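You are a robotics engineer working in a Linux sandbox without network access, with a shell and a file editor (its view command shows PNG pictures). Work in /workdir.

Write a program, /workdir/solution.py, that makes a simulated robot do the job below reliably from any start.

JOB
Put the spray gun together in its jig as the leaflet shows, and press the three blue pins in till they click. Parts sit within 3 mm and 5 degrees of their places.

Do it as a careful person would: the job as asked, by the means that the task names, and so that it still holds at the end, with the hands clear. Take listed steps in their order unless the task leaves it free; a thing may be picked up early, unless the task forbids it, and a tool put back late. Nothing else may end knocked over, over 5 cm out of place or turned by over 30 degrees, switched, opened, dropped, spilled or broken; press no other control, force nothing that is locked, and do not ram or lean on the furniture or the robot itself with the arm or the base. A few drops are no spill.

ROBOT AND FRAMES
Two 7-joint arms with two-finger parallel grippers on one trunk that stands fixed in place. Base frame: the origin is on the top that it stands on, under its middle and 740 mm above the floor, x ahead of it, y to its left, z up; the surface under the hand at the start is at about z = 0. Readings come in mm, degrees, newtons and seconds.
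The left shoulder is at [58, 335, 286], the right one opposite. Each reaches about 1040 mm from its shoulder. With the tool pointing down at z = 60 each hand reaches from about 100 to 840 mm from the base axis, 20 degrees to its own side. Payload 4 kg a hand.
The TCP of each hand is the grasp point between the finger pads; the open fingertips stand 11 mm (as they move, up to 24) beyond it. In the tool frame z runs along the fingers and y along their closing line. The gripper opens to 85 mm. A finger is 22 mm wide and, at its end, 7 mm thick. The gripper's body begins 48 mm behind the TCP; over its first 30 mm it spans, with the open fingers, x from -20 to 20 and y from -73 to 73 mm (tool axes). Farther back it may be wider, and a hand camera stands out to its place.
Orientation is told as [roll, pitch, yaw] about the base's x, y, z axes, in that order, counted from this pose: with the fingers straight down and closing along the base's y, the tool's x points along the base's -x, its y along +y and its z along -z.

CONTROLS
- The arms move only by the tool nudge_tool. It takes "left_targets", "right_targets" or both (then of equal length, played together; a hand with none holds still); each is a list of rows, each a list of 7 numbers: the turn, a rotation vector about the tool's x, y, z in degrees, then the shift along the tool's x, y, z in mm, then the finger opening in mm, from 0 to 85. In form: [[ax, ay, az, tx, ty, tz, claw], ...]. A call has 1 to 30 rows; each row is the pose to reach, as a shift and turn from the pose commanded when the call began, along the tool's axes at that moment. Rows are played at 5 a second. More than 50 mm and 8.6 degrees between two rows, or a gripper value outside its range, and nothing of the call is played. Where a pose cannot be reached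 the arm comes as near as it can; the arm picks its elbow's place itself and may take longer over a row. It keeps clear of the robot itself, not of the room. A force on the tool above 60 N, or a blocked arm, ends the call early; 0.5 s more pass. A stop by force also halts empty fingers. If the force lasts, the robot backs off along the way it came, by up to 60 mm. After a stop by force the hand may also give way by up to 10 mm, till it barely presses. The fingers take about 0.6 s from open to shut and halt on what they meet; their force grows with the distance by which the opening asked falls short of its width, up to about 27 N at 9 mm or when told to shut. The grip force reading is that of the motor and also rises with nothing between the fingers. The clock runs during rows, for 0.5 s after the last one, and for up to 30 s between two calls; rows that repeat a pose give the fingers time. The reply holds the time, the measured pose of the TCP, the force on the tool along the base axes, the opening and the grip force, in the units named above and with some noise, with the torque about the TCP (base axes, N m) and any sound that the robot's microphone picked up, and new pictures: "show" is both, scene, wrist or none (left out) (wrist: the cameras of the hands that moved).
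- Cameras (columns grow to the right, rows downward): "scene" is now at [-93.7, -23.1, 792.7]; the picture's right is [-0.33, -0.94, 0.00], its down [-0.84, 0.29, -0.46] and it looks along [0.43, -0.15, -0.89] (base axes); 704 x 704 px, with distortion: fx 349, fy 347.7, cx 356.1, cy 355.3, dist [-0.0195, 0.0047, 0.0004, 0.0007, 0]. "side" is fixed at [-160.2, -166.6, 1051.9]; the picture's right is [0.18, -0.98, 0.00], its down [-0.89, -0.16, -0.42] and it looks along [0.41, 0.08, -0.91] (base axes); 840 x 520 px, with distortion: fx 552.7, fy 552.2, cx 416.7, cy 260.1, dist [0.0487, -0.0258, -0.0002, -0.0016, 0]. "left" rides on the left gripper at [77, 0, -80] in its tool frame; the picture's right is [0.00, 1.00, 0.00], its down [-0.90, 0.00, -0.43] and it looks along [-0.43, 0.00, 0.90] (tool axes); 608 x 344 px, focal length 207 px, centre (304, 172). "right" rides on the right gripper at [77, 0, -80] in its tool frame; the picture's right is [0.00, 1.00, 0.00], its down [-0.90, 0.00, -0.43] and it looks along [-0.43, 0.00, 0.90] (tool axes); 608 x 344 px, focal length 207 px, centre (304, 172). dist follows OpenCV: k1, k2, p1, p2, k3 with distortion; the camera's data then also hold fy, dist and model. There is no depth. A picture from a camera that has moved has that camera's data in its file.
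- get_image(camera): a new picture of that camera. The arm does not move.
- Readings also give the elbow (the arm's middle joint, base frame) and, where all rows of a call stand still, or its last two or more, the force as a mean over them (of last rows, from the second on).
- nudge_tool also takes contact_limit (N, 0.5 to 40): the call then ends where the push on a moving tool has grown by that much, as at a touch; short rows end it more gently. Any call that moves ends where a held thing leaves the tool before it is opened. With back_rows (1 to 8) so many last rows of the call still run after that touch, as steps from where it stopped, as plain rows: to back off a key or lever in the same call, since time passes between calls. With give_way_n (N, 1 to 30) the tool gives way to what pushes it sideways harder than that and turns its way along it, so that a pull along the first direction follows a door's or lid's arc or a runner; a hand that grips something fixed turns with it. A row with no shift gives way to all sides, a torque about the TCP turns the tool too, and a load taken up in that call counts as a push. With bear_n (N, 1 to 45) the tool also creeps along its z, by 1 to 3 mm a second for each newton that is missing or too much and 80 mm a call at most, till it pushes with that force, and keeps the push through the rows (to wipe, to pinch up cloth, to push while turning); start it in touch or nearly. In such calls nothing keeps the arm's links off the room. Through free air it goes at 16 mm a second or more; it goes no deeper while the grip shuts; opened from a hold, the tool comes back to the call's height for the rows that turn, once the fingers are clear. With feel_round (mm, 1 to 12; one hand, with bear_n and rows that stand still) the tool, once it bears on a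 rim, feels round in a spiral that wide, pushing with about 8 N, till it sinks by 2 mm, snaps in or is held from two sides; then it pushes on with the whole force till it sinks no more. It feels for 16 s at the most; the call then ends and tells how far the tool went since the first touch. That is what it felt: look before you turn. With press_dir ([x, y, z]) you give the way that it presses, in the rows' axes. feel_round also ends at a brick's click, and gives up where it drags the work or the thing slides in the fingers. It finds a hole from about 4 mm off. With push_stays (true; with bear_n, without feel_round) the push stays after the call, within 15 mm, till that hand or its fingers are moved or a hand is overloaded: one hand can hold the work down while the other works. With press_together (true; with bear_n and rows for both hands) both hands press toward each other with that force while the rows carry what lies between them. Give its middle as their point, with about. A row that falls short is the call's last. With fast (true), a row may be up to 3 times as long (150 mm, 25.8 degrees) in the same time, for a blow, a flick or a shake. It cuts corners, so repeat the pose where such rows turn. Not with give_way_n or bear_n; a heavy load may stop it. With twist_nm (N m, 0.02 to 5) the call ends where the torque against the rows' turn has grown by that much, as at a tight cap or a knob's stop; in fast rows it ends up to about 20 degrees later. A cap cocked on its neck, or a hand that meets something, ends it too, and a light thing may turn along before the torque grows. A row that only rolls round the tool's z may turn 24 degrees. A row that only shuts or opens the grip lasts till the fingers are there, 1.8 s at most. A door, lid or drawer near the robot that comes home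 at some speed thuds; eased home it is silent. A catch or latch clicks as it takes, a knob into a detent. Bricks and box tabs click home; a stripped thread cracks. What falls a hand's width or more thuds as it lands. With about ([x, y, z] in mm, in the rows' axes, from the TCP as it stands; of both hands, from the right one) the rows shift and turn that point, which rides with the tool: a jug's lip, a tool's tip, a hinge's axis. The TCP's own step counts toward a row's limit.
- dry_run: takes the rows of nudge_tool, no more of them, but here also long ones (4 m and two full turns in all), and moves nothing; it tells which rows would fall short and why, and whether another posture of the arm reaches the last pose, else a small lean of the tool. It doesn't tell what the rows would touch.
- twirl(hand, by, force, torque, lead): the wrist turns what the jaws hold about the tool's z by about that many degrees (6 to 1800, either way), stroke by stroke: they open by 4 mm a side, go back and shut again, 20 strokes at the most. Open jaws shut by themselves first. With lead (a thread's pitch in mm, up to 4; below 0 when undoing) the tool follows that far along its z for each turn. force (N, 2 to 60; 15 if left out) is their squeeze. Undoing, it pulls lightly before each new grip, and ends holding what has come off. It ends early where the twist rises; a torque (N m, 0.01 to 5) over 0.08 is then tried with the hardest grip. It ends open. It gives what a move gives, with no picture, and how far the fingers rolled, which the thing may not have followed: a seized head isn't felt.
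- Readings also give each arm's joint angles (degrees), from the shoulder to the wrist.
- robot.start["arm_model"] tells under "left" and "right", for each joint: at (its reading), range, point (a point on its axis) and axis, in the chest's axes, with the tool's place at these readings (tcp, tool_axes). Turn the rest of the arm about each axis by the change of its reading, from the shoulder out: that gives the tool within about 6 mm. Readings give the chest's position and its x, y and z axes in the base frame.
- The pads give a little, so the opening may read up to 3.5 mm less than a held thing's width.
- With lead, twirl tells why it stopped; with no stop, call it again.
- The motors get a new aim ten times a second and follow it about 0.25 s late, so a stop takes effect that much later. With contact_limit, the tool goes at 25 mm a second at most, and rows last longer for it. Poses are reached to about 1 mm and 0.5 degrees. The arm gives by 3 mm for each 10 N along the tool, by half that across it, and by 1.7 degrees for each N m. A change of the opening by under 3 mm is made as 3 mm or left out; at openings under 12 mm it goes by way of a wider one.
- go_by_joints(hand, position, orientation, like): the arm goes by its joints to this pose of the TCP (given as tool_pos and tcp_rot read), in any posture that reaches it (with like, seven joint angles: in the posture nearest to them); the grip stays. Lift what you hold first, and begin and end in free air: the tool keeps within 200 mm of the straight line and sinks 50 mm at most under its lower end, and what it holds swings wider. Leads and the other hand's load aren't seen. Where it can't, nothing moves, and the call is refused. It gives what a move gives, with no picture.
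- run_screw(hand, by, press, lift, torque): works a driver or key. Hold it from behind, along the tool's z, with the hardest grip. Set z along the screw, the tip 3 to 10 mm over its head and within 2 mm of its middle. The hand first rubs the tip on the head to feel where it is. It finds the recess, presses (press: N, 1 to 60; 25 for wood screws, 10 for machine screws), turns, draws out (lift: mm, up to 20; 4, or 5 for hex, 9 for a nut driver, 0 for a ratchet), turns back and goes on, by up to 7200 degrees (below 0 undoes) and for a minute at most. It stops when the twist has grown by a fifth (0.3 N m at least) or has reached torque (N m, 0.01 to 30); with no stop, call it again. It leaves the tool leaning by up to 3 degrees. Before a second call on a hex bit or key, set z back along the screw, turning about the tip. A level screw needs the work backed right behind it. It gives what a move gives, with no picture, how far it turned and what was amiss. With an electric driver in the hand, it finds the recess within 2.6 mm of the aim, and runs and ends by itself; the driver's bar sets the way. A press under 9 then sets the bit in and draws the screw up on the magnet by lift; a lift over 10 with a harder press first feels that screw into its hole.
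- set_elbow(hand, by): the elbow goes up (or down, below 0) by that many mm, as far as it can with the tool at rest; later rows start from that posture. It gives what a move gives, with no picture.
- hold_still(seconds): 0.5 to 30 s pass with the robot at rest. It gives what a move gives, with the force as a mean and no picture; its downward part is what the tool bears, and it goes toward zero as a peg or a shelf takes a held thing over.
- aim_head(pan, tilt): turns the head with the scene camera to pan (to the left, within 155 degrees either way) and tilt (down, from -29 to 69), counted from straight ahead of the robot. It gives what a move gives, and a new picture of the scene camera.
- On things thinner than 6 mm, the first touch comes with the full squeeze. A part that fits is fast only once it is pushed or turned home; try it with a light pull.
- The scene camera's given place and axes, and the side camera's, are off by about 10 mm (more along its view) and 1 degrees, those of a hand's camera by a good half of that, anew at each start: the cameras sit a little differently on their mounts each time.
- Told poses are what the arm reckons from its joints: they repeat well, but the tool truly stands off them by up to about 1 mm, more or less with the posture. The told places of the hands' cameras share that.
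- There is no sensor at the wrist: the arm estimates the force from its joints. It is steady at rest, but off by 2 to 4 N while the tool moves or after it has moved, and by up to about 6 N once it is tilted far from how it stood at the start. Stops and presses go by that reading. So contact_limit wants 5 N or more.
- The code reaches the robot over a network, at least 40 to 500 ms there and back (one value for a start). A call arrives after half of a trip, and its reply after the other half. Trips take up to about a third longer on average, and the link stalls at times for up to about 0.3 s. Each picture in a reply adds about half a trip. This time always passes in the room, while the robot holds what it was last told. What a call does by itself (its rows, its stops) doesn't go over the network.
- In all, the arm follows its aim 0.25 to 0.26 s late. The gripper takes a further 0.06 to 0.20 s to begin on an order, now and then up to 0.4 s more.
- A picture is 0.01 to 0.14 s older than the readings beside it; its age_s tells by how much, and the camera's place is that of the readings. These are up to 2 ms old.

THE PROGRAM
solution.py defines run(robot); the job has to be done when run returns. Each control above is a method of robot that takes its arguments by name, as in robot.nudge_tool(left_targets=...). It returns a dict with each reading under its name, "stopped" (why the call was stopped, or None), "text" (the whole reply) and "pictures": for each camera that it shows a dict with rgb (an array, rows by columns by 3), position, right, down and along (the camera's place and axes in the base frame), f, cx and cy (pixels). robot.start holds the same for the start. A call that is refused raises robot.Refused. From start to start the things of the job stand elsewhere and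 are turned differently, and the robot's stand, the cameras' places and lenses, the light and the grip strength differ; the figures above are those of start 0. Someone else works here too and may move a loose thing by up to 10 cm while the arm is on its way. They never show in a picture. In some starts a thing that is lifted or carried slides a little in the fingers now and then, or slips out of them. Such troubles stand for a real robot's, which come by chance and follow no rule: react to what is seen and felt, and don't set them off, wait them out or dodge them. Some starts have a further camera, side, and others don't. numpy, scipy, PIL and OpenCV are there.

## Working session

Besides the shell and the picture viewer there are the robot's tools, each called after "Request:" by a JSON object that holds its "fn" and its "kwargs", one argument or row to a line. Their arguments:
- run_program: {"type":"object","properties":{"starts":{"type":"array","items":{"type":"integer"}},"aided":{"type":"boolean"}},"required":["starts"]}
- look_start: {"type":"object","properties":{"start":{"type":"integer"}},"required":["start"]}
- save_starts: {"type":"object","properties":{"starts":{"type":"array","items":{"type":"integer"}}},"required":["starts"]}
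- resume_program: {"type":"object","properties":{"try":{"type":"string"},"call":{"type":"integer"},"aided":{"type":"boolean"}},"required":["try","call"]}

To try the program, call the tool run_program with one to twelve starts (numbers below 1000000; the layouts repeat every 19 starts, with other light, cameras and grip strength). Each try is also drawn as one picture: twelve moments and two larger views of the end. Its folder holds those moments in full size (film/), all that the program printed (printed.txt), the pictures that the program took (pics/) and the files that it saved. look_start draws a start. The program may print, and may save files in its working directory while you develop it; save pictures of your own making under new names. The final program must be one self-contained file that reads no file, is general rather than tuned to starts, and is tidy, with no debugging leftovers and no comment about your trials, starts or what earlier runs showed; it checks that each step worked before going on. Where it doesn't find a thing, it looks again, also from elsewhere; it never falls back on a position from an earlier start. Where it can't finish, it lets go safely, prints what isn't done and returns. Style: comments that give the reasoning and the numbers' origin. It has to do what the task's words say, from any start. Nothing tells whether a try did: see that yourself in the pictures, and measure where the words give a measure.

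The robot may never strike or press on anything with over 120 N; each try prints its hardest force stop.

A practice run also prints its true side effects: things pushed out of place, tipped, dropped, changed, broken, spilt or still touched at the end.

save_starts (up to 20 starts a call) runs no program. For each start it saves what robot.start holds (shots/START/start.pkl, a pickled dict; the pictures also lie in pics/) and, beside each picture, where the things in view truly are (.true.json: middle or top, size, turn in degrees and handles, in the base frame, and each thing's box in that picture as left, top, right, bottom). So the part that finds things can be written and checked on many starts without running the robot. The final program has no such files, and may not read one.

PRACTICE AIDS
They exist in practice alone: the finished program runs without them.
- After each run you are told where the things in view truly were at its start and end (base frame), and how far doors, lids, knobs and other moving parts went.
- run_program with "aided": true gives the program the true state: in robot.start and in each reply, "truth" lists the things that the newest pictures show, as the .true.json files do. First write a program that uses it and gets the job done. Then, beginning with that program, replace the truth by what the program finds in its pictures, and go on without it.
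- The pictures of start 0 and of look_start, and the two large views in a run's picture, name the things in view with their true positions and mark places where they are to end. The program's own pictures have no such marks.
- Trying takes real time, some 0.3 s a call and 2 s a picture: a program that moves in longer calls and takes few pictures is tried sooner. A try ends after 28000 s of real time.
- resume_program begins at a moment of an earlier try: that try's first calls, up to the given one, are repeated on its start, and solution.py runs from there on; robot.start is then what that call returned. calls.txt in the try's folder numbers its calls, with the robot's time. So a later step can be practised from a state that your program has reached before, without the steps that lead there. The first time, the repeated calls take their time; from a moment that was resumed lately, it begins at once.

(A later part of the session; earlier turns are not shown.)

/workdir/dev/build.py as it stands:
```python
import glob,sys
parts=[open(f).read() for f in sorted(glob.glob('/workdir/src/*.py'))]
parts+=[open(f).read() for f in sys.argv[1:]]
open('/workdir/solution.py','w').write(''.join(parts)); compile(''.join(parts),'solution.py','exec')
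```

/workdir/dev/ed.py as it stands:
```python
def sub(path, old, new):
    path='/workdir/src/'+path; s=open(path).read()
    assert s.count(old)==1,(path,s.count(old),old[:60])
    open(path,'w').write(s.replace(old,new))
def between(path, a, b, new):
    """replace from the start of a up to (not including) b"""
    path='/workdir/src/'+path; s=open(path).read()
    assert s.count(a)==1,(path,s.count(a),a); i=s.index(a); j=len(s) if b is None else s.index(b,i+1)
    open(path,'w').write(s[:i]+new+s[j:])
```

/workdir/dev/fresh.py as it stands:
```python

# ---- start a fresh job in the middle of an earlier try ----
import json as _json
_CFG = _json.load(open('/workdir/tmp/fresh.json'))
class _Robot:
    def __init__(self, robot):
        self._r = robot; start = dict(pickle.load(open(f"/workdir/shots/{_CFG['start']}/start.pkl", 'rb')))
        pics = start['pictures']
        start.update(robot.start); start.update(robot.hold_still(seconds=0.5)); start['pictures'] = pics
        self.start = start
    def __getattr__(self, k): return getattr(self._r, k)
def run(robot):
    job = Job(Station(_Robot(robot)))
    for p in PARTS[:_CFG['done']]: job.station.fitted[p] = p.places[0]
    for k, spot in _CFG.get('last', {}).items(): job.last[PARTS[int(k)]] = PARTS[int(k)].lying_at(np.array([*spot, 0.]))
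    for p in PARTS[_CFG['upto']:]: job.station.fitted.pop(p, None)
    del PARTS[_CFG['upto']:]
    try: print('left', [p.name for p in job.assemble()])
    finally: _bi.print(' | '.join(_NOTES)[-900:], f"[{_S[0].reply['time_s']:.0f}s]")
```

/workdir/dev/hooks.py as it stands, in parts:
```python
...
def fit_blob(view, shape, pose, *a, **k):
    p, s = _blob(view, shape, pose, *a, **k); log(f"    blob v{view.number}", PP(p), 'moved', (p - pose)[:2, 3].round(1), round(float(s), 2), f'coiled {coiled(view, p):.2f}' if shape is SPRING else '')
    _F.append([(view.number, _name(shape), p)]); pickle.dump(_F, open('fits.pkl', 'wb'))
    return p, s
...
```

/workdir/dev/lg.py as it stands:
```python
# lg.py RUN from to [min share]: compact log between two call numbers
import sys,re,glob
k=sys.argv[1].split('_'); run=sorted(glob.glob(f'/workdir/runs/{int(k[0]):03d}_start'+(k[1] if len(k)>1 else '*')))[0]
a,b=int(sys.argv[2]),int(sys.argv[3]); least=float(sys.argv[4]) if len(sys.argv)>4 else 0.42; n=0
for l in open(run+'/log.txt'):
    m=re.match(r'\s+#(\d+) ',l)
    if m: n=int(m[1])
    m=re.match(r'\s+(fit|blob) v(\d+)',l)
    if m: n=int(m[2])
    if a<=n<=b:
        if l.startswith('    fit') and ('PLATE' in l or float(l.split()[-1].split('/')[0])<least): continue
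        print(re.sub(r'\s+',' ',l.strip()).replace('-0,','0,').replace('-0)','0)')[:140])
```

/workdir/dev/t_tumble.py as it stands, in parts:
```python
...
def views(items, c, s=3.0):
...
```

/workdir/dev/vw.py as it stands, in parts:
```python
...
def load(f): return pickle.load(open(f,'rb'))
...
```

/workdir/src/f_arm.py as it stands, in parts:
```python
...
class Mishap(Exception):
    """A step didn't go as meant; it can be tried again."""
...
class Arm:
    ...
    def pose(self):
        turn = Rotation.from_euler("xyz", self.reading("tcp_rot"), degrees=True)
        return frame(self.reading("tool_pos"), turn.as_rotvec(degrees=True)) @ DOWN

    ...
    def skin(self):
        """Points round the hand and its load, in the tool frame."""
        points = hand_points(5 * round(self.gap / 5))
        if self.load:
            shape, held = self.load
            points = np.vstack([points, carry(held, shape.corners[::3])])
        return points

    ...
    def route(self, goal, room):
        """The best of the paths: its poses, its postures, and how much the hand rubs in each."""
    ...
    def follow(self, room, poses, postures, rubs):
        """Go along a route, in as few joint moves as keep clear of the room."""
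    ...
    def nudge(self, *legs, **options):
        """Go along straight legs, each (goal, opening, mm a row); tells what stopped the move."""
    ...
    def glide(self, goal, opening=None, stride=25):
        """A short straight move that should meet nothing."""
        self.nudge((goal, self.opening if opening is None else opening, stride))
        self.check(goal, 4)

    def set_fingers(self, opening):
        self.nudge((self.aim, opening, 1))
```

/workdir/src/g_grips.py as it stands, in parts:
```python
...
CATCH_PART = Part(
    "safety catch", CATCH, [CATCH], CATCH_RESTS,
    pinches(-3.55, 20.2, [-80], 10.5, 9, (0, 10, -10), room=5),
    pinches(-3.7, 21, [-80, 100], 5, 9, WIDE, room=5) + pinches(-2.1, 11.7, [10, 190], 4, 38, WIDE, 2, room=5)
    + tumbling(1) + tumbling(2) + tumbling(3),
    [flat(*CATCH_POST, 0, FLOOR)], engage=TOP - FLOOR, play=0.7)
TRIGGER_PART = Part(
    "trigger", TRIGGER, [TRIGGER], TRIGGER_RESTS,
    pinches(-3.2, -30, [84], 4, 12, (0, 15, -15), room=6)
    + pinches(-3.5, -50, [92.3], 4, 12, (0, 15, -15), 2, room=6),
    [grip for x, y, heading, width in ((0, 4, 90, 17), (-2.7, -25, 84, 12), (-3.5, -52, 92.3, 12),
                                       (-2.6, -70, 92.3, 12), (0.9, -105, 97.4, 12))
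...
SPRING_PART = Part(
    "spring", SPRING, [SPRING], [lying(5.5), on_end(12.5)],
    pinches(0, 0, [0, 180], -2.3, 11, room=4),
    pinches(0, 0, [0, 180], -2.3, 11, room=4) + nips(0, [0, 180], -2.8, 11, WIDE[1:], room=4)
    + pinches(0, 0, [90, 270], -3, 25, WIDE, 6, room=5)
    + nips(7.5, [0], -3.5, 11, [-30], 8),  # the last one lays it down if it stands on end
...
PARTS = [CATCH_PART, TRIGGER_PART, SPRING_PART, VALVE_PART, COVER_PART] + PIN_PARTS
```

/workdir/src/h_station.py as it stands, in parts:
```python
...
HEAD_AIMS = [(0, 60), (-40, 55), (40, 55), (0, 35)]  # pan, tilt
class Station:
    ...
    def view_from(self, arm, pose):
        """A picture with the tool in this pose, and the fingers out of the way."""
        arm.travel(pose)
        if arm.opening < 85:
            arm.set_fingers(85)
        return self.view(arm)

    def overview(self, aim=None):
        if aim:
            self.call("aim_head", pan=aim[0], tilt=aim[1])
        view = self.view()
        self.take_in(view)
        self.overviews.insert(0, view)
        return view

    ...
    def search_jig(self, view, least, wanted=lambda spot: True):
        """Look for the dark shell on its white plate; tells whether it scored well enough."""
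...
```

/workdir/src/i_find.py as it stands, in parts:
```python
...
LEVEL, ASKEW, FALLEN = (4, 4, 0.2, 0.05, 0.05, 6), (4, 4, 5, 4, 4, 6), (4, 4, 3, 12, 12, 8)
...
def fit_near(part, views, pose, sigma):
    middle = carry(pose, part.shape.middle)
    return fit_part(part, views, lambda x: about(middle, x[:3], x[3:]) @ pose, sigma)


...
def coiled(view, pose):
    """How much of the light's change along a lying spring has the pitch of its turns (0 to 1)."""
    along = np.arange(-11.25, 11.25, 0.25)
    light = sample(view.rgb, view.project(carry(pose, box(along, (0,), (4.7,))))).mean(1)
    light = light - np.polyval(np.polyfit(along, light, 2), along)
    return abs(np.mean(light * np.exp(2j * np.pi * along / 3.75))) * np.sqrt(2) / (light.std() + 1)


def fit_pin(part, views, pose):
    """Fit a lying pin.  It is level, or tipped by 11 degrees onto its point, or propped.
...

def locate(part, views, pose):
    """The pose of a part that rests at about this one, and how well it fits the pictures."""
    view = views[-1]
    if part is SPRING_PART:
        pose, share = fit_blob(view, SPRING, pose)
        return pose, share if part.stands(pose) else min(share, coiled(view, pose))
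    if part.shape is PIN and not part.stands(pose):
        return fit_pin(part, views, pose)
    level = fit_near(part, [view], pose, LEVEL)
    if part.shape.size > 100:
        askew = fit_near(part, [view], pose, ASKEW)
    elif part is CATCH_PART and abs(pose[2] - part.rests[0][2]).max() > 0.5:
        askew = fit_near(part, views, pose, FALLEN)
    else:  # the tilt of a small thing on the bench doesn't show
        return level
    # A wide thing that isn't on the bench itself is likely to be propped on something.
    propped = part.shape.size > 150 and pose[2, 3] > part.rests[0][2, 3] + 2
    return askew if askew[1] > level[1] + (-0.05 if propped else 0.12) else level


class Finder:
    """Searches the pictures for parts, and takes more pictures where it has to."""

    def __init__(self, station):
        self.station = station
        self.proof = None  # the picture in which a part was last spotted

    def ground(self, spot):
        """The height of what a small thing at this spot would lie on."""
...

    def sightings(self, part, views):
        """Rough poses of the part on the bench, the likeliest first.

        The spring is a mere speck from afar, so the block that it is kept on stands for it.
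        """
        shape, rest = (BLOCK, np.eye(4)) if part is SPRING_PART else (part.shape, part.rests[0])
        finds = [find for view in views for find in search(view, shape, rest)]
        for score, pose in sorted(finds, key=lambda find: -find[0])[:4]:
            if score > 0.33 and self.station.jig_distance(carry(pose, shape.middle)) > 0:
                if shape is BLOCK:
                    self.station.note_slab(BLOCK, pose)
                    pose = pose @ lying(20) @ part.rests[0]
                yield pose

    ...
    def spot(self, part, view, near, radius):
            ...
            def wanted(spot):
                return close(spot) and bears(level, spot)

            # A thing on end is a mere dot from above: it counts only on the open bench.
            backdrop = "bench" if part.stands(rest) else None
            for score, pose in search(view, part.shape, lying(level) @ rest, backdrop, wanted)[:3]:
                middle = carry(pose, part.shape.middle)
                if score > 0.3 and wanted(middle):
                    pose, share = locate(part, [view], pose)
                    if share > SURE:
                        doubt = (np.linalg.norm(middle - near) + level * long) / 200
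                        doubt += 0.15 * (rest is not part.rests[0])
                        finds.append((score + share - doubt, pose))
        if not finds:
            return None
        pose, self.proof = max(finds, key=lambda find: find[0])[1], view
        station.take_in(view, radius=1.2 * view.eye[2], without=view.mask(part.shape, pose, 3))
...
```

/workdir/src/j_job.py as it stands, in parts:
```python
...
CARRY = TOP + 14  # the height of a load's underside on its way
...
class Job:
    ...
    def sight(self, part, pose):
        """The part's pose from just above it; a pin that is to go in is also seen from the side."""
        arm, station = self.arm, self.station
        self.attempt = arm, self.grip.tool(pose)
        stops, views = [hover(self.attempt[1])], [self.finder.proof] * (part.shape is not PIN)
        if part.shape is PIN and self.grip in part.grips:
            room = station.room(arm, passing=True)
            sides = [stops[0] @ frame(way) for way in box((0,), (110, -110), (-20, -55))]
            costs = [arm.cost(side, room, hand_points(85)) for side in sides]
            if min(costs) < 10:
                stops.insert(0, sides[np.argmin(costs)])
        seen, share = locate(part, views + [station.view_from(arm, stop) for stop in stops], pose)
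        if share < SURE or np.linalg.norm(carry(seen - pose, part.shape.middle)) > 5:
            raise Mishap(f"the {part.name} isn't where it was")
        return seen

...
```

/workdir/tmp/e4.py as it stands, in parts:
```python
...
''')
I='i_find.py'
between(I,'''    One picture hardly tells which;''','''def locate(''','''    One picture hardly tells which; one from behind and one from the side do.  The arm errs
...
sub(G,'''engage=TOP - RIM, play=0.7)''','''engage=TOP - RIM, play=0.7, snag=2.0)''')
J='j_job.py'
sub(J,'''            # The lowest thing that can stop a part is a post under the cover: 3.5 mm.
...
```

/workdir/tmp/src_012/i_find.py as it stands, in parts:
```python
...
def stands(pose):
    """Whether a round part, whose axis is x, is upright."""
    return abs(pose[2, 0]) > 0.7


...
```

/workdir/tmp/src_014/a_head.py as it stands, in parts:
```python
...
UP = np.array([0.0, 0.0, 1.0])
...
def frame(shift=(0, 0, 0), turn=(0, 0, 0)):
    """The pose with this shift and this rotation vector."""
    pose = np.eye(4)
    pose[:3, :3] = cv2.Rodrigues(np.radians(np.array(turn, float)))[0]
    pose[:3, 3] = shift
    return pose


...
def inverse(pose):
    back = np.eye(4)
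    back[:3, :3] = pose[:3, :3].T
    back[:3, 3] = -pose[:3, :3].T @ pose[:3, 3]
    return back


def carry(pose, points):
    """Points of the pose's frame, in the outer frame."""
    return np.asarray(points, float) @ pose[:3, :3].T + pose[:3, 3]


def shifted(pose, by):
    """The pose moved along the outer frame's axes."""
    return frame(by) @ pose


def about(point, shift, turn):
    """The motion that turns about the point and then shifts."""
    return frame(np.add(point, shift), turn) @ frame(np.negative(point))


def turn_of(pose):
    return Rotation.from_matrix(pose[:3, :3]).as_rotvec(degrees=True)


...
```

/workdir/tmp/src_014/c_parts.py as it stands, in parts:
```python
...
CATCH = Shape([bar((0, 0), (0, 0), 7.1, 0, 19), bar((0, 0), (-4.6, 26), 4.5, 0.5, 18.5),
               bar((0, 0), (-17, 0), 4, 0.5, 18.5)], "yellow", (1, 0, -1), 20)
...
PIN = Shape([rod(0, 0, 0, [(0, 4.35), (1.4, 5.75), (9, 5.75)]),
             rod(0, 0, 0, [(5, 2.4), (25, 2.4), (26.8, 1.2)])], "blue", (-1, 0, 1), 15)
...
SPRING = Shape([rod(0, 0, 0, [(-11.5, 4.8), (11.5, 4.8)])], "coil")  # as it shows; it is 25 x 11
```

```bash
cd /workdir && cat > tmp/e6.py <<'EOF'
exec(open('dev/ed.py').read())
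H='h_station.py'
between(H,'''        for least, aim in itertools.product((0.48''','''    def search_jig(''','''        for least in (0.48, 0.41):
            if any(self.search_jig(self.overview(aim), least) for aim in HEAD_AIMS):
                return
            for arm in self.arms:  # they may hide it: swing them 30 degrees out, over the leaflets
                high, shoulder = shifted(arm.pose, (340 - arm.pose[2, 3]) * UP), arm.chain.shoulder
                bearing = np.angle(complex(*(high[:3, 3] - shoulder)[:2]), deg=True)
                aside = about(shoulder, 0, (np.copysign(30, shoulder[1]) - bearing) * UP) @ high
                arm.nudge((high, 85, 40), (aside, 85, 40))
        raise Mishap("the jig isn't to be seen")

''')
EOF
python3 tmp/e6.py && python3 dev/build.py dev/hooks.py dev/fresh.py
```

```text
(no output)
```

Request:
{"fn": "resume_program", "kwargs": {
  "try": "013_start16",
  "call": 25,
  "aided": true
}}

```text
start 16: the program ran to its end; ended at 379 s after 104 calls; force stops 0; side effects: none; picture: runs/017_start16/film.png
truly, at the start (base frame, mm): safety catch middle [198.0, -173.0, 10.0], turned -65.0 degrees; trigger middle [324.0, -59.0, 10.0], turned -85.0 degrees; gun valve middle [363.0, -5.0, 10.0], turned -86.0 degrees; gun cover middle [353.0, -492.0, 7.0], turned -92.0 degrees; trigger spring middle [352.0, 73.0, 25.0], turned -87.0 degrees; push pin middle [370.0, 183.0, 6.0], turned 35.0 degrees; push pin middle [494.0, -136.0, 6.0], turned -160.0 degrees; push pin middle [160.0, -90.0, 6.0], turned -17.0 degrees; parts block middle [330.0, 72.0, 11.0], turned -87.0 degrees; gun shell middle [364.0, -249.0, 20.0], turned -90.0 degrees; leaflet middle [626.0, -234.0, 133.0], turned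 -89.0 degrees; pump manifold middle [440.0, 280.0, 28.0], turned -90.0 degrees; plunger seal middle [340.0, 227.0, 5.0], turned -90.0 degrees; brass ring middle [270.0, 227.0, 5.0], turned -90.0 degrees; plunger seal middle [340.0, 291.0, 5.0], turned -90.0 degrees; brass ring middle [270.0, 291.0, 5.0], turned -90.0 degrees
truly, at the end (base frame, mm): safety catch middle [298.0, -276.0, 19.0], turned -90.0 degrees; trigger middle [324.0, -59.0, 10.0], turned -85.0 degrees; gun valve middle [363.0, -5.0, 10.0], turned -86.0 degrees; gun cover middle [353.0, -492.0, 7.0], turned -92.0 degrees; trigger spring middle [352.0, 73.0, 25.0], turned -87.0 degrees; push pin middle [370.0, 183.0, 6.0], turned 35.0 degrees; push pin middle [494.0, -136.0, 6.0], turned -160.0 degrees; push pin middle [160.0, -90.0, 6.0], turned -17.0 degrees; gun shell middle [364.0, -249.0, 20.0], turned -90.0 degrees; leaflet middle [626.0, -234.0, 133.0], turned -89.0 degrees; parts block middle [330.0, 72.0, 11.0], turned -87.0 degrees
#33 Setback: the fingers don't get down to the safety catch. | #103 left [] [379s]
```

```bash
cd /workdir && python3 dev/lg.py 17 20 104 0.6 | grep -v " go " | cut -c1-130
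```

```text
sits safety catch False
options (272.9,-241.7,0.0|[0. 0. 0.]) 120 rD1:6.4 lD0:8.3 lD1:9.4 lD2:10.2
fit v30 CATCH [ 0.1 0.1 0. 0. -0. -0.5] 0.61/71
fit v30 CATCH [ 0.3 0.8 -0.2 3.4 -1. -1. ] 0.73/74
fit v30 CATCH [-0.7 0.4 0. 0. -0. 2.2] 0.67/72
fit v30 CATCH [-0. 0.6 5.7 2.2 -4.5 -1.5] 0.94/77
options (243.4,-230.5,24.0|[-86.7 -37.3 -72. ]) 0 rF63:32.1 lF63:37.5 rF85:44.9 rF87:44.9
#33 182s r nu (259.0,-216.1,43.2|247,0,-26) gap 51.1 F[-1, 1, 2] TOUCH
Setback: the fingers don't get down to the safety catch.
#34 183s r nu (259.0,-216.1,43.2|247,0,-26) gap 57.4 F[-1, 1, 1]
#35 185s r nu (261.9,-209.7,86.3|247,0,-26) gap 85.2 F[-1, 0, 0]
===== safety catch at call 35
options (243.5,-230.6,24.9|[-86.1 -37.2 -73.1]) 120 lF63:27.3 rF63:27.6 rF67:35.5 rF69:35.6
fit v49 CATCH [ 0.3 -0.6 0. 0. -0. -3. ] 0.66/68
fit v49 CATCH [ 0.6 0.2 1.8 2.7 -0.4 -1.2] 0.75/69
fit v49 CATCH [ 0.1 -0. 0. 0. -0. 2.9] 0.70/66
fit v49 CATCH [ -0.5 0.7 5.8 0.6 -10.3 -0.9] 0.94/79
fit v49 CATCH [-1. -0.4 0. 0. -0. 2.2] 0.72/57
fit v49 CATCH [-2.8 1.2 1.4 -0.2 -9.9 -1.4] 0.82/74
options (242.7,-229.3,23.0|[-85.2 -41.4 -77.3]) 0 lF65:31.4 lF68:31.4 lF66:32.8 lF70:32.8
fit v51 CATCH [ 1.6 -0.6 0. 0. -0. 0.2] 0.78/77
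fit v49 CATCH+CATCH [ 0. 0. 0.7 -0.1 0.1 0.2] 0.94/77 0.77/77
#52 242s l nu (254.1,-222.3,31.3|157,0,10) gap 29.1 F[-2, -2, 1]
#53 244s l nu (254.1,-222.4,31.8|157,0,10) gap 19.2 F[-2, -1, 2]
TRUTH safety catch [257, -224, 15, 35, 91]
#54 246s l nu (254.4,-222.7,76.4|157,0,10) gap 19.2 F[-2, 0, 0] off[-0.2 0.2 -1.4]
TRUTH safety catch [257, -224, 60, 34, 91]
TRUTH safety catch [140, -180, 57, 171, 91]
#56 252s l nu (139.6,-179.9,29.2|180,0,0) gap 19.2 F[-1, 2, 6] off[ 0. 0.1 -0.8]
TRUTH safety catch [140, -180, 12, 172, 91]
lower safety catch short 2.4
#57 254s l nu (139.6,-179.5,29.2|180,0,0) gap 25.7 F[-1, 1, 0] off[2. 0.6 1.2]
TRUTH safety catch [142, -180, 10, -180, 90]
#58 256s l nu (139.8,-179.5,70.9|180,0,0) gap 85.2 F[0, 0, 2]
fit v59 CATCH [-0.5 -0.3 0. -0. -0. -1.5] 0.80/76
fit v59 CATCH [ 1.9 -0.1 5.5 1.1 7.8 -1.8] 0.98/88
fit v59 CATCH [-0.2 -0.2 0. -0. 0. -1.7] 0.91/81
fit v59 CATCH [-1. -0.1 -0.1 0.2 6.9 -3.3] 0.92/78
fit v59 CATCH [-1. -0.2 -0. -0. -0. 1. ] 0.85/79
fit v59 CATCH [ 0.7 -0.3 -3.7 -0.6 -19.1 1.4] 1.00/78
options (130.8,-169.2,14.6|[ 57.6 87.1 -85.8]) 0 rF25:29.7 lF26:30.7 lF29:30.7 lF28:32.5
fit v59 CATCH+CATCH [-1.9 -0.1 -2.8 -0.4 0.1 -0.5] 0.89/85 0.62/65
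#66 285s r nu (140.9,-162.4,24.9|89,0,59) gap 52.4 F[-4, 1, 2]
#67 286s r nu (140.9,-162.3,24.9|89,0,59) gap 37.5 F[-4, 1, 2]
#68 289s r nu (141.0,-162.2,69.7|89,0,59) gap 37.5 F[-5, 1, -1] off[-1.4 0.2 2.1]
TRUTH safety catch [142, -180, 56, -180, 90]
TRUTH safety catch [162, 17, 56, 97, 89]
TRUTH safety catch [180, 101, 56, 63, 89]
#71 299s r nu (195.3,93.2,24.0|-30,0,60) gap 37.5 F[-2, -3, 7] off[-1. -0.1 2. ]
TRUTH safety catch [179, 101, 11, 64, 89]
lower safety catch short 1.7
#72 300s r nu (195.3,93.2,24.0|-30,0,60) gap 43.7 F[-3, -3, 2] off[-1.8 -0. 2.5]
TRUTH safety catch [179, 101, 10, 61, 90]
#73 303s r nu (208.7,85.0,58.0|-30,0,60) gap 85.2 F[-3, -2, 0]
fit v74 CATCH [-0.3 0.5 -0. 0. 0. 0.7] 0.77/66
fit v74 CATCH [-1. 0.9 -1.8 -0.9 0.4 0.9] 0.78/64
fit v74 CATCH [ 0.9 -0.3 1.6 5.1 17.6 -1. ] 0.72/74
fit v74 CATCH [ 2.7 1.4 -0.8 -4.8 14.1 -0.1] 0.68/56
fit v74 CATCH [ -0.9 -0.7 1.6 0.8 -15.2 -3.9] 0.66/68
options (193.7,107.6,7.1|[-108.4 13. 100.8]) 0 rF24:19.7 rF25:26.7 rF26:30.4 rF29:30.4
fit v78 CATCH [ 0.9 0.2 -0.1 -0. 0. 0. ] 0.99/72
fit v74 CATCH+CATCH [ 0.3 0.3 0.3 -0.3 0.3 0.3] 0.66/65 0.97/73
#79 317s r nu (172.0,107.0,25.9|-29,0,-30) gap 52.1 F[0, 1, 3]
#80 319s r nu (172.0,107.1,25.8|-29,0,-30) gap 37.2 F[0, 1, 3]
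TRUTH safety catch [179, 101, 12, 60, 90]
#81 321s r nu (171.4,107.3,73.6|-29,0,-30) gap 37.2 F[0, 2, 1] off[-0.1 -0.5 -0.7]
TRUTH safety catch [179, 101, 59, 59, 90]
TRUTH safety catch [167, 129, 55, 117, 60]
TRUTH safety catch [160, 142, 54, 129, 45]
TRUTH safety catch [147, 168, 57, 141, 15]
TRUTH safety catch [140, 180, 59, 144, 0]
#86 335s r nu (155.3,177.2,20.8|-14,0,60) gap 37.2 F[-4, -2, 5] off[-0.3 0.5 -0.7]
TRUTH safety catch [141, 180, 11, 144, 0]
lower safety catch short 0.9
#87 337s r nu (155.6,177.0,20.3|-14,0,60) gap 42.8 F[-3, -2, 4] off[-0.8 -0.4 -0.4]
#88 340s r nu (170.6,173.4,55.7|-14,0,60) gap 84.9 F[-4, -2, 0]
fit v89 CATCH [ 0. 0.2 -0. 0. 0. 2.1] 0.84/68
options (141.7,192.6,-0.0|[ 0. -0. 146.1]) 0 rD1:2.4 rD0:5.6 rF3:15.6 rF8:15.6
fit v92 CATCH [-0.4 -1.8 -0. -0. -0. -0.2] 0.78/65
#93 355s r nu (131.5,168.0,36.3|246,0,10) gap 19.2 F[1, 1, 1]
#94 357s r nu (131.4,168.1,36.6|246,0,10) gap 8.7 F[0, 1, 1]
#95 359s r nu (131.2,168.0,84.3|246,0,10) gap 8.7 F[1, 0, 0] off[ 2.2 -0.5 -0.5]
TRUTH safety catch [141, 179, 58, 145, 1]
TRUTH safety catch [169, 101, 58, 168, 1]
TRUTH safety catch [280, -233, 58, -102, 1]
TRUTH safety catch [296, -276, 58, -91, 1]
fit v99 CATCH [ 1.3 0.1 0.2 -0.1 0.4 0.6] 0.92/59
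#100 375s r nu (311.1,-278.6,46.4|11,0,10) gap 8.7 F[-1, -1, 3] off[ 0.3 0.1 -0.7]
TRUTH safety catch [297, -276, 20, -90, 1]
lower safety catch short -0.2
#101 376s r nu (311.0,-278.6,46.3|11,0,10) gap 14.9 F[-1, -1, 2] off[-0.9 -0.1 -0. ]
#102 379s r nu (313.8,-277.7,91.5|11,0,10) gap 85.2 F[-1, 0, 1]
fit v103 CATCH [0.6 0.1 0. 0. 0. 0.5] 0.98/65
sits safety catch True
left []
```

```bash
cd /workdir && cat > tmp/e7.py <<'EOF'
exec(open('dev/ed.py').read())
I='i_find.py'
s=open('src/'+I).read()
a=s.index('def locate('); b=s.index('class Finder:')
open('src/'+I,'w').write(s[:a]+s[b:])
sub(I,'''    def sightings(self''','''    def locate(self, part, views, pose):
        """The pose of a part that rests at about this one, and how well it fits the pictures."""
        view = views[-1]
        if part is SPRING_PART:
            pose, share = fit_blob(view, SPRING, pose)
            return pose, share if part.stands(pose) else min(share, coiled(view, pose))
        if part.shape is PIN and not part.stands(pose):
            return fit_pin(part, views, pose)
        level = fit_near(part, [view], pose, LEVEL)
        if part.shape.size > 100:
            askew = fit_near(part, [view], pose, ASKEW)
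        elif part is CATCH_PART and any(map(self.ground, carry(pose, CATCH.corners[::3]))):
            askew = fit_near(part, views, pose, FALLEN)
        else:  # there is nothing to prop it up, or its tilt wouldn't show
            return level
        # A wide thing that isn't on the bench itself is likely to be propped on something.
        propped = part.shape.size > 150 and pose[2, 3] > part.rests[0][2, 3] + 2
        return askew if askew[1] > level[1] + (-0.05 if propped else 0.12) else level

    def sightings(self''')
sub(I,'pose, share = locate(part, [view], pose)','pose, share = self.locate(part, [view], pose)')
sub('j_job.py','''        seen, share = locate(part, views + [station.view_from(arm, stop) for stop in stops], pose)
''','''        views += [station.view_from(arm, stop) for stop in stops]
        seen, share = self.finder.locate(part, views, pose)
''')
EOF
python3 tmp/e7.py && echo '{"start":13,"done":1,"upto":2,"last":{"1":[237,-65]}}' > tmp/fresh.json; python3 dev/build.py dev/hooks.py dev/fresh.py
```

```text
(no output)
```

Request:
{"fn": "resume_program", "kwargs": {
  "try": "012_start13",
  "call": 58,
  "aided": true
}}

```text
start 13: the program ran to its end; ended at 445 s after 76 calls; force stops 0; side effects: none; picture: runs/018_start13/film.png
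truly, at the start (base frame, mm): safety catch middle [44.0, -84.0, 10.0], turned -141.0 degrees; trigger middle [196.0, 31.0, 10.0], turned -88.0 degrees; gun valve middle [278.0, 64.0, 10.0], turned -90.0 degrees; gun cover middle [244.0, -521.0, 7.0], turned 177.0 degrees; trigger spring middle [328.0, 126.0, 25.0], turned -85.0 degrees; push pin middle [146.0, 92.0, 6.0], turned -65.0 degrees; push pin middle [147.0, 202.0, 6.0], turned 81.0 degrees; push pin middle [75.0, 75.0, 6.0], turned -35.0 degrees; leaflet middle [503.0, -209.0, 133.0], turned -91.0 degrees; pump manifold middle [340.0, 330.0, 28.0], turned -90.0 degrees; gun shell middle [264.0, -199.0, 20.0], turned -90.0 degrees; parts block middle [306.0, 124.0, 11.0], turned -85.0 degrees; leaflet middle [529.0, 570.0, 133.0], turned -90.0 degrees; plunger seal middle [240.0, 277.0, 5.0], turned -90.0 degrees; plunger seal middle [240.0, 341.0, 5.0], turned -90.0 degrees; plunger seal middle [240.0, 405.0, 5.0], turned -90.0 degrees
truly, at the end (base frame, mm): safety catch middle [198.0, -226.0, 19.0], turned -90.0 degrees; trigger middle [254.0, -199.0, 20.0], turned -90.0 degrees; gun valve middle [278.0, 64.0, 10.0], turned -90.0 degrees; gun cover middle [244.0, -521.0, 7.0], turned 177.0 degrees; trigger spring middle [328.0, 126.0, 25.0], turned -85.0 degrees; push pin middle [146.0, 92.0, 6.0], turned -65.0 degrees; push pin middle [147.0, 202.0, 6.0], turned 81.0 degrees; push pin middle [75.0, 75.0, 6.0], turned -35.0 degrees; gun shell middle [264.0, -199.0, 20.0], turned -90.0 degrees; leaflet middle [503.0, -209.0, 133.0], turned -91.0 degrees; parts block middle [306.0, 124.0, 11.0], turned -85.0 degrees
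#75 left [] [445s]
```

```bash
cd /workdir && python3 dev/lg.py 18 20 76 0.5 | cut -c1-120 | grep -v "TRUTH\|fit v" | tail -52
```

```text
#20 269s r go (320.7,-269.2,90.8|210,0,-5) q[33,22,24,133,-13,33,31]
#22 279s r go (247.6,-168.4,94.8|120,0,25) q[83,26,23,133,19,38,-138]
#24 284s r go (219.8,-35.4,126.8|120,0,25) q[89,31,18,109,10,58,-140]
options (285.2,-86.8,11.6|[-66.9 -71.7 -69.8]) 0 rF63:19.7 rF67:20.0 lF66:24.9 rF66:24.9
#26 298s r go (306.4,-550.5,294.4|183,0,6) q[35,16,100,109,-22,73,75]
#27 300s r go (172.3,-639.7,340.4|200,0,0) q[7,14,96,99,-14,82,110]
#29 308s l go (235.6,207.5,242.7|171,-4,-9) q[120,21,110,123,-16,74,6]
#30 314s l go (293.2,-181.8,154.7|30,0,25) q[61,44,17,76,-38,71,117]
#32 323s l go (279.4,-102.9,94.7|150,0,25) q[99,35,35,118,-13,13,-30]
#34 330s l go (353.8,-209.1,90.7|-90,0,10) q[68,60,12,50,-5,80,-150]
#36 334s l go (229.1,-198.1,95.4|180,0,25) q[86,44,1,88,32,50,-107]
#38 342s l go (208.3,110.9,185.2|173,0,16) q[149,36,114,138,-35,48,-6]
#39 348s l go (178.2,552.0,314.2|162,0,3) q[38,21,129,114,-19,82,114]
#40 351s l go (173.3,639.7,340.2|160,0,0) q[7,14,96,99,-14,83,111]
#41 354s r go (339.8,-224.3,155.2|-48,0,14) q[44,20,45,122,-29,57,152]
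#42 357s r go (198.9,-79.3,73.4|2,0,20) q[44,31,-3,123,-18,42,150]
#44 362s r nu (192.2,-79.4,31.5|2,0,20) gap 33.6 F[-1, 0, 5]
#45 364s r nu (193.2,-79.4,32.3|2,0,20) gap 19.2 F[-1, -2, 7]
#46 366s r nu (192.7,-79.2,76.8|2,0,20) gap 19.2 F[0, -1, 1] off[-0.5 0.1 -1. ]
#47 369s r go (144.9,-43.1,82.0|3,9,19) q[37,29,-20,130,-24,29,150] off[-0.1 -0.4 -1.2]
#48 371s r go (176.5,30.3,92.7|6,28,18) q[11,42,-49,128,-8,15,144] off[-0.6 -0.2 -1.8]
#49 373s r go (312.5,101.8,102.0|9,46,17) q[-4,64,-60,108,5,24,152] off[-0.5 0.2 -1.2]
#51 375s l nu (172.3,640.3,340.0|160,0,0) gap 30.1 F[0, 0, 1]
#52 379s l go (406.7,176.9,136.5|183,45,-2) q[13,35,32,124,-67,70,66]
#53 383s l nu (406.8,135.2,94.4|183,45,-2) gap 30.1 F[0, -1, 0]
#54 385s l nu (406.8,134.6,95.5|183,45,-2) gap 16.6 F[0, -2, 3]
#55 386s r nu (311.9,102.6,102.7|9,46,17) gap 34.9 F[-1, 1, 0] off[-0.7 -1. 1.5]
#56 388s r nu (335.0,63.2,142.1|9,46,17) gap 34.9 F[-2, 2, 2]
#57 400s r go (220.7,-433.0,281.8|122,12,-17) q[-98,20,-86,112,15,89,-54]
#58 404s r go (172.5,-640.1,340.2|20,0,0) q[-136,18,-85,96,18,82,-111]
#59 409s l go (515.8,218.7,75.5|180,0,0) q[32,40,29,100,-26,46,9] off[-0.4 -1.6 0.2]
#60 413s l nu (516.3,219.7,28.9|180,0,0) gap 16.6 F[0, 0, 3] off[ 0.1 -1.6 -0.4]
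lower trigger short 0.5
#61 414s l nu (516.3,219.6,27.7|180,0,0) gap 22.7 F[0, 0, 1] off[ 0.1 -1.7 -0.6]
#62 417s l nu (516.1,219.1,73.5|180,0,0) gap 85.1 F[-1, 0, 0]
options (512.4,219.5,-0.0|[ -0. -0. -91.7]) 0 lD0:1.4 lD1:3.0 lD3:3.2 lD2:4.6
#64 420s l go (482.2,223.9,73.2|172,0,0) q[25,35,16,108,-15,39,7]
#66 425s l nu (483.1,223.5,27.7|172,0,0) gap 24.3 F[-1, -1, -1]
#67 427s l nu (483.2,223.4,27.9|172,0,0) gap 12.5 F[-1, -1, -1]
#68 429s l nu (482.8,224.0,76.3|172,0,0) gap 12.5 F[0, 2, 0] off[-0.8 0.2 -0.1]
#69 433s l go (281.4,-5.2,126.0|173,0,0) q[56,26,0,110,0,43,-50] off[-0.5 -0.3 -0.4]
#70 436s l go (276.6,-196.5,75.6|174,0,0) q[68,48,1,77,-1,55,-61] off[-2.7 -0.6 1.2]
#72 440s l nu (279.9,-196.7,38.4|174,0,-2) gap 12.2 F[0, 0, 1] off[-0.6 -0. -0. ]
lower trigger short 0.9
#73 442s l nu (279.9,-196.7,37.1|174,0,-1) gap 17.9 F[0, 1, -1] off[-0.6 0. -1.3]
#74 445s l nu (279.8,-197.0,82.4|174,0,-1) gap 85.1 F[-1, -1, 2]
sits trigger True
left []
```

View /workdir/runs/018_start13/film.png

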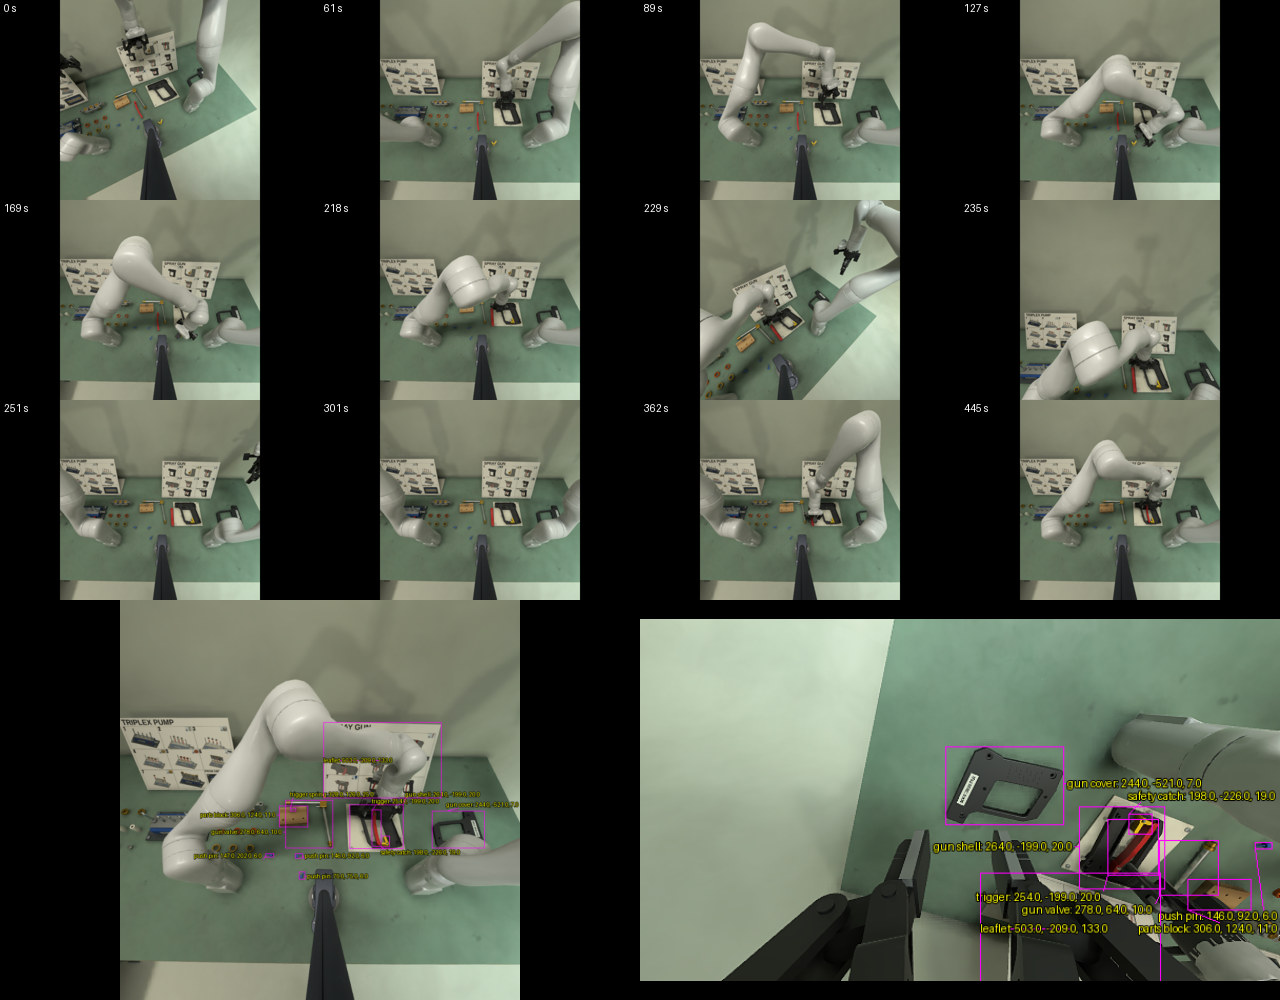

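```bash
cd /workdir && for f in runs/01[0-5]_start*/log.txt; do grep -n "left the tool" $f | grep "#" | while read l; do n=$(echo "$l" | cut -d: -f1); part=$(head -$n $f | grep "=====" | tail -1 | cut -c7-14); echo "${f:5:11} $part $(echo "$l" | cut -d: -f2 | cut -c1-50)"; done; done
```

```text
011_start4/ cover at   #95 262s r nu (242.1,-463.8,73.9|94,-0,-12) gap 
012_start10 pin 2 at   #130 352s r go (219.6,18.9,126.2|-84,-0,31) q[27
012_start13 trigger    #56 218s l go (259.6,-114.9,74.7|174,-1,0) q[87,
012_start14 pin 2 at   #177 475s r nu (370.7,-245.4,60.7|-71,-0,-30) ga
012_start16 pin 1 at   #150 482s r go (401.1,-391.6,129.1|197,-0,26) q[
012_start8/ safety c   #21 83s r go (176.3,-35.7,81.6|-24,-1,9) q[54,25
013_start16 safety c   #23 82s r go (271.9,-218.4,83.4|22,0,10) q[-6,30
013_start18 pin 2 at   #182 615s r nu (118.6,21.2,74.5|144,0,-32) gap 0
015_start13 pin 1 at   #142 467s r nu (283.1,-2.3,70.1|123,-0,60) gap 0
015_start18 valve at   #79 277s l nu (315.9,-70.9,71.3|190,-0,-0) gap 0
015_start3/ pin 1 at   #117 353s l go (449.8,-41.0,83.2|-49,-3,-18) q[1
```

```bash
cd /workdir && cat > dev/drops.py <<'EOF'

# ---- stress test: every part is dropped once on its way ----
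_bring = Job.bring; _DROPPED = set(); _RNG = []
def _brought(self, pose, rise):
    arm, st = self.arm, self.station
    part = next(p for p in PARTS if p not in st.fitted)
    if part in _DROPPED: return _bring(self, pose, rise)
    if not _RNG: _RNG.append(np.random.default_rng(int(abs(st.jig[0, 3] * 1000 + arm.pose[1, 3] * 77777))))
    rng = _RNG[0]; _DROPPED.add(part)
    tool = pose @ inverse(arm.load[1]); goal = shifted(tool, max(CARRY - carry(tool, arm.skin())[:, 2].min(), rise) * UP)
    room = st.room(arm, passing=True)
    poses, postures, rubs = arm.route(goal, room)
    k = int(rng.integers(1, len(poses)))
    if k > 1: arm.follow(room, poses[:k], postures[:k], rubs[:k])
    tilt = {CATCH_PART: 22, TRIGGER_PART: 22, SPRING_PART: 15}.get(part, 3)
    end = shifted(poses[k], (8 if tilt > 5 else 0) * UP) @ frame(turn=(rng.uniform(-tilt, tilt), rng.uniform(-8, 8) * (tilt > 5), 0))
    step = inverse(arm.aim) @ end; mid = arm.aim @ frame(0.6 * step[:3, 3], 0.6 * turn_of(step))
    arm.nudge((mid, 0, 25), (end, arm.gap + 14, 25)); arm.glide(shifted(poses[k], 8 * UP), 0); arm.set_fingers(0)
    raise Mishap(f'DROP {part.name[:4]}')
Job.bring = _brought
EOF
sed -i 's/\[-600:\]/[-1200:]/; s/_NOTES.append(f.#{_N\[0\]} . + . ..join(map(str, a)))/_NOTES.append(f"#{_N[0]} " + " ".join(map(str, a)).replace("Setback: ", "")[:70])/' dev/hooks.py; grep -n "_NOTES.append" dev/hooks.py; python3 dev/build.py dev/hooks.py dev/drops.py
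```

```text
8:def print(*a): log(*a); _NOTES.append(f"#{_N[0]} " + " ".join(map(str, a)).replace("Setback: ", "")[:70])
```

Request:
{"fn": "run_program", "kwargs": {
  "starts": [1,2,4,5],
  "aided": true
}}

```text
start 1: the program ran to its end; ended at 1263 s after 437 calls; force stops 0; side effects: none; picture: runs/019_start1/film.png
truly, at the start (base frame, mm): safety catch middle [218.0, 65.0, 10.0], turned -68.0 degrees; trigger middle [349.0, 30.0, 10.0], turned -89.0 degrees; gun valve middle [377.0, 45.0, 10.0], turned -90.0 degrees; gun cover middle [242.0, -554.0, 7.0], turned 96.0 degrees; trigger spring middle [407.0, 121.0, 25.0], turned -92.0 degrees; push pin middle [430.0, 193.0, 6.0], turned -41.0 degrees; push pin middle [233.0, -106.0, 6.0], turned 68.0 degrees; push pin middle [173.0, 174.0, 6.0], turned -48.0 degrees; leaflet middle [603.0, -239.0, 133.0], turned -87.0 degrees; gun shell middle [364.0, -199.0, 20.0], turned -90.0 degrees; parts block middle [385.0, 122.0, 11.0], turned -92.0 degrees; pump manifold middle [440.0, 330.0, 28.0], turned -90.0 degrees; plunger seal middle [340.0, 277.0, 5.0], turned -90.0 degrees; brass ring middle [270.0, 277.0, 5.0], turned -90.0 degrees; plunger seal middle [340.0, 341.0, 5.0], turned -90.0 degrees; brass ring middle [270.0, 341.0, 5.0], turned -90.0 degrees
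truly, at the end (base frame, mm): safety catch middle [298.0, -226.0, 19.0], turned -90.0 degrees; trigger middle [354.0, -199.0, 20.0], turned -90.0 degrees; gun valve middle [377.0, 45.0, 10.0], turned -90.0 degrees; gun cover middle [242.0, -554.0, 7.0], turned 96.0 degrees; trigger spring middle [405.0, -175.0, 16.0], turned 89.0 degrees; push pin middle [430.0, 193.0, 6.0], turned -41.0 degrees; push pin middle [254.0, -148.0, 5.0], turned -25.0 degrees; push pin middle [173.0, 174.0, 6.0], turned -48.0 degrees; ceramic plunger middle [340.0, 851.0, 20.0], turned -90.0 degrees; brass ring middle [270.0, 405.0, 5.0], turned -90.0 degrees; plunger seal middle [340.0, 405.0, 5.0], turned -90.0 degrees
#26 DROP safe. | #97 DROP trig. | #133 the fingers didn't close on the trigger. | #156 the fingers didn't close on the trigger. | #213 DROP spri. | #224 the spring isn't where it was. | #235 the fingers don't get down to the spring. | #256 the spring isn't where it was. | #266 the fingers don't get down to the spring. | #279 the fingers don't get down to the spring. | #290 the fingers don't get down to the spring. | #300 the fingers don't get down to the spring. | #422 the spring isn't to be seen. | #432 the fingers don't get down to the spring. | #436 Not done: spring, valve, cover, pin 1, pin 2, pin 3 [1263s]

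start 2: the program ran to its end; ended at 894 s after 361 calls; force stops 0; side effects: none; picture: runs/019_start2/film.png
truly, at the start (base frame, mm): safety catch middle [184.0, 5.0, 10.0], turned -108.0 degrees; trigger middle [502.0, -62.0, 10.0], turned 2.0 degrees; gun valve middle [377.0, 95.0, 10.0], turned -90.0 degrees; gun cover middle [315.0, -458.0, 7.0], turned 113.0 degrees; trigger spring middle [373.0, 127.0, 25.0], turned -109.0 degrees; push pin middle [93.0, 79.0, 6.0], turned 55.0 degrees; push pin middle [191.0, 238.0, 6.0], turned 106.0 degrees; push pin middle [168.0, -136.0, 6.0], turned 172.0 degrees; leaflet middle [629.0, -150.0, 133.0], turned -90.0 degrees; parts block middle [352.0, 134.0, 11.0], turned -109.0 degrees; gun shell middle [364.0, -149.0, 20.0], turned -90.0 degrees; pump manifold middle [440.0, 380.0, 28.0], turned -90.0 degrees; plunger seal middle [340.0, 327.0, 5.0], turned -90.0 degrees; brass ring middle [270.0, 327.0, 5.0], turned -90.0 degrees; plunger seal middle [340.0, 391.0, 5.0], turned -90.0 degrees; brass ring middle [270.0, 391.0, 5.0], turned -90.0 degrees
truly, at the end (base frame, mm): safety catch middle [298.0, -176.0, 19.0], turned -91.0 degrees; trigger middle [355.0, -149.0, 20.0], turned -89.0 degrees; gun valve middle [350.0, -127.0, 20.0], turned -90.0 degrees; gun cover middle [365.0, -149.0, 27.0], turned -90.0 degrees; trigger spring middle [421.0, -128.0, 20.0], turned -90.0 degrees; push pin middle [428.0, -211.0, 25.0], turned 100.0 degrees; push pin middle [299.0, -227.0, 25.0], turned -82.0 degrees; push pin middle [423.0, -75.0, 25.0], turned 123.0 degrees; brass ring middle [270.0, 455.0, 5.0], turned -90.0 degrees; ceramic plunger middle [340.0, 843.0, 20.0], turned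 -90.0 degrees; plunger seal middle [340.0, 455.0, 5.0], turned -90.0 degrees; brass ring middle [270.0, 391.0, 5.0], turned -90.0 degrees; ceramic plunger middle [340.0, 901.0, 20.0], turned -90.0 degrees; plunger seal middle [340.0, 391.0, 5.0], turned -90.0 degrees
#29 DROP safe. | #99 DROP trig. | #127 DROP spri. | #158 DROP valv. | #190 DROP cove. | #234 DROP pin . | #255 the pin 1 isn't where it was. | #288 DROP pin . | #326 DROP pin . | #360 The spray gun is put together. [894s]

start 4: the program ran to its end; ended at 941 s after 355 calls; force stops 0; side effects: none; picture: runs/019_start4/film.png
truly, at the start (base frame, mm): safety catch middle [122.0, 219.0, 10.0], turned 76.0 degrees; trigger middle [340.0, 42.0, 10.0], turned -77.0 degrees; gun valve middle [377.0, 95.0, 10.0], turned -90.0 degrees; gun cover middle [295.0, -458.0, 7.0], turned 172.0 degrees; trigger spring middle [414.0, 173.0, 25.0], turned -87.0 degrees; push pin middle [163.0, -131.0, 6.0], turned 63.0 degrees; push pin middle [101.0, 118.0, 6.0], turned 128.0 degrees; push pin middle [377.0, 274.0, 6.0], turned -67.0 degrees; pump manifold middle [440.0, 380.0, 28.0], turned -90.0 degrees; leaflet middle [602.0, -133.0, 133.0], turned -90.0 degrees; plunger seal middle [340.0, 455.0, 5.0], turned -90.0 degrees; plunger seal middle [340.0, 391.0, 5.0], turned -90.0 degrees; gun shell middle [364.0, -149.0, 20.0], turned -90.0 degrees; plunger seal middle [340.0, 327.0, 5.0], turned -90.0 degrees; leaflet middle [629.0, 620.0, 133.0], turned -90.0 degrees; brass ring middle [270.0, 455.0, 5.0], turned -90.0 degrees
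truly, at the end (base frame, mm): safety catch middle [298.0, -177.0, 19.0], turned -90.0 degrees; trigger middle [354.0, -148.0, 20.0], turned -90.0 degrees; gun valve middle [349.0, -127.0, 20.0], turned -90.0 degrees; gun cover middle [365.0, -149.0, 27.0], turned -90.0 degrees; trigger spring middle [419.0, -130.0, 20.0], turned 90.0 degrees; push pin middle [423.0, -75.0, 25.0], turned 152.0 degrees; push pin middle [429.0, -211.0, 25.0], turned 119.0 degrees; push pin middle [299.0, -228.0, 25.0], turned -47.0 degrees; ceramic plunger middle [340.0, 785.0, 20.0], turned -90.0 degrees; brass ring middle [270.0, 455.0, 5.0], turned -90.0 degrees; ceramic plunger middle [340.0, 843.0, 20.0], turned -90.0 degrees; plunger seal middle [340.0, 455.0, 5.0], turned -90.0 degrees; brass ring middle [270.0, 391.0, 5.0], turned -90.0 degrees; ceramic plunger middle [340.0, 901.0, 20.0], turned -90.0 degrees
#25 DROP safe. | #72 DROP trig. | #80 the trigger isn't where it was. | #86 the trigger isn't where it was. | #104 the trigger isn't where it was. | #130 DROP spri. | #156 DROP valv. | #189 DROP cove. | #230 DROP pin . | #269 DROP pin . | #284 the fingers don't get down to the pin 2. | #332 DROP pin . | #355 The spray gun is put together. [941s]

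start 5: the program ran to its end; ended at 3430 s after 1091 calls; force stops 0; side effects: none; picture: runs/019_start5/film.png
truly, at the start (base frame, mm): safety catch middle [355.0, 234.0, 10.0], turned -20.0 degrees; trigger middle [109.0, -8.0, 10.0], turned -30.0 degrees; gun valve middle [327.0, 95.0, 10.0], turned -90.0 degrees; gun cover middle [286.0, -426.0, 7.0], turned -117.0 degrees; trigger spring middle [335.0, 111.0, 25.0], turned -64.0 degrees; push pin middle [230.0, 250.0, 6.0], turned 161.0 degrees; push pin middle [182.0, -33.0, 6.0], turned 121.0 degrees; push pin middle [463.0, 245.0, 6.0], turned -93.0 degrees; pump manifold middle [390.0, 380.0, 28.0], turned -90.0 degrees; leaflet middle [551.0, -78.0, 133.0], turned -92.0 degrees; parts block middle [315.0, 102.0, 11.0], turned -64.0 degrees; plunger seal middle [290.0, 327.0, 5.0], turned -90.0 degrees; gun shell middle [314.0, -149.0, 20.0], turned -90.0 degrees; plunger seal middle [290.0, 391.0, 5.0], turned -90.0 degrees; brass ring middle [220.0, 327.0, 5.0], turned -90.0 degrees; plunger seal middle [290.0, 455.0, 5.0], turned -90.0 degrees
truly, at the end (base frame, mm): safety catch middle [248.0, -177.0, 19.0], turned -91.0 degrees; trigger middle [304.0, -149.0, 20.0], turned -90.0 degrees; gun valve middle [304.0, -121.0, 25.0], turned -90.0 degrees; gun cover middle [286.0, -426.0, 7.0], turned -117.0 degrees; trigger spring middle [369.0, -129.0, 20.0], turned -90.0 degrees; push pin middle [230.0, 250.0, 6.0], turned 161.0 degrees; push pin middle [182.0, -33.0, 6.0], turned 121.0 degrees; push pin middle [463.0, 245.0, 6.0], turned -93.0 degrees; ceramic plunger middle [290.0, 785.0, 20.0], turned -90.0 degrees; brass ring middle [220.0, 455.0, 5.0], turned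 -90.0 degrees; ceramic plunger middle [290.0, 843.0, 20.0], turned -90.0 degrees; plunger seal middle [290.0, 455.0, 5.0], turned -90.0 degrees; brass ring middle [220.0, 391.0, 5.0], turned -90.0 degrees; ceramic plunger middle [290.0, 901.0, 20.0], turned -90.0 degrees; plunger seal middle [290.0, 391.0, 5.0], turned -90.0 degrees
#39 DROP safe. | #63 the trigger isn't where it was. | #79 DROP trig. | #101 a move fell short. | #110 stopped (left hand): the arm was blocked (forearm on something outside | #143 the trigger isn't where it was. | #166 DROP spri. | #193 DROP valv. | #302 the valve isn't to be seen. | #411 the valve isn't to be seen. | #421 stopped (left hand): the held thing left the tool. | #531 the valve isn't to be seen. | #642 the valve isn't to be seen. | #753 the valve isn't to be seen. | #866 the valve isn't to be seen. | #978 the valve isn't to be seen. | #1089 the valve isn't to be seen. | #1090 Not done: valve, cover, pin 1, pin 2, pin 3 [3429s]
```

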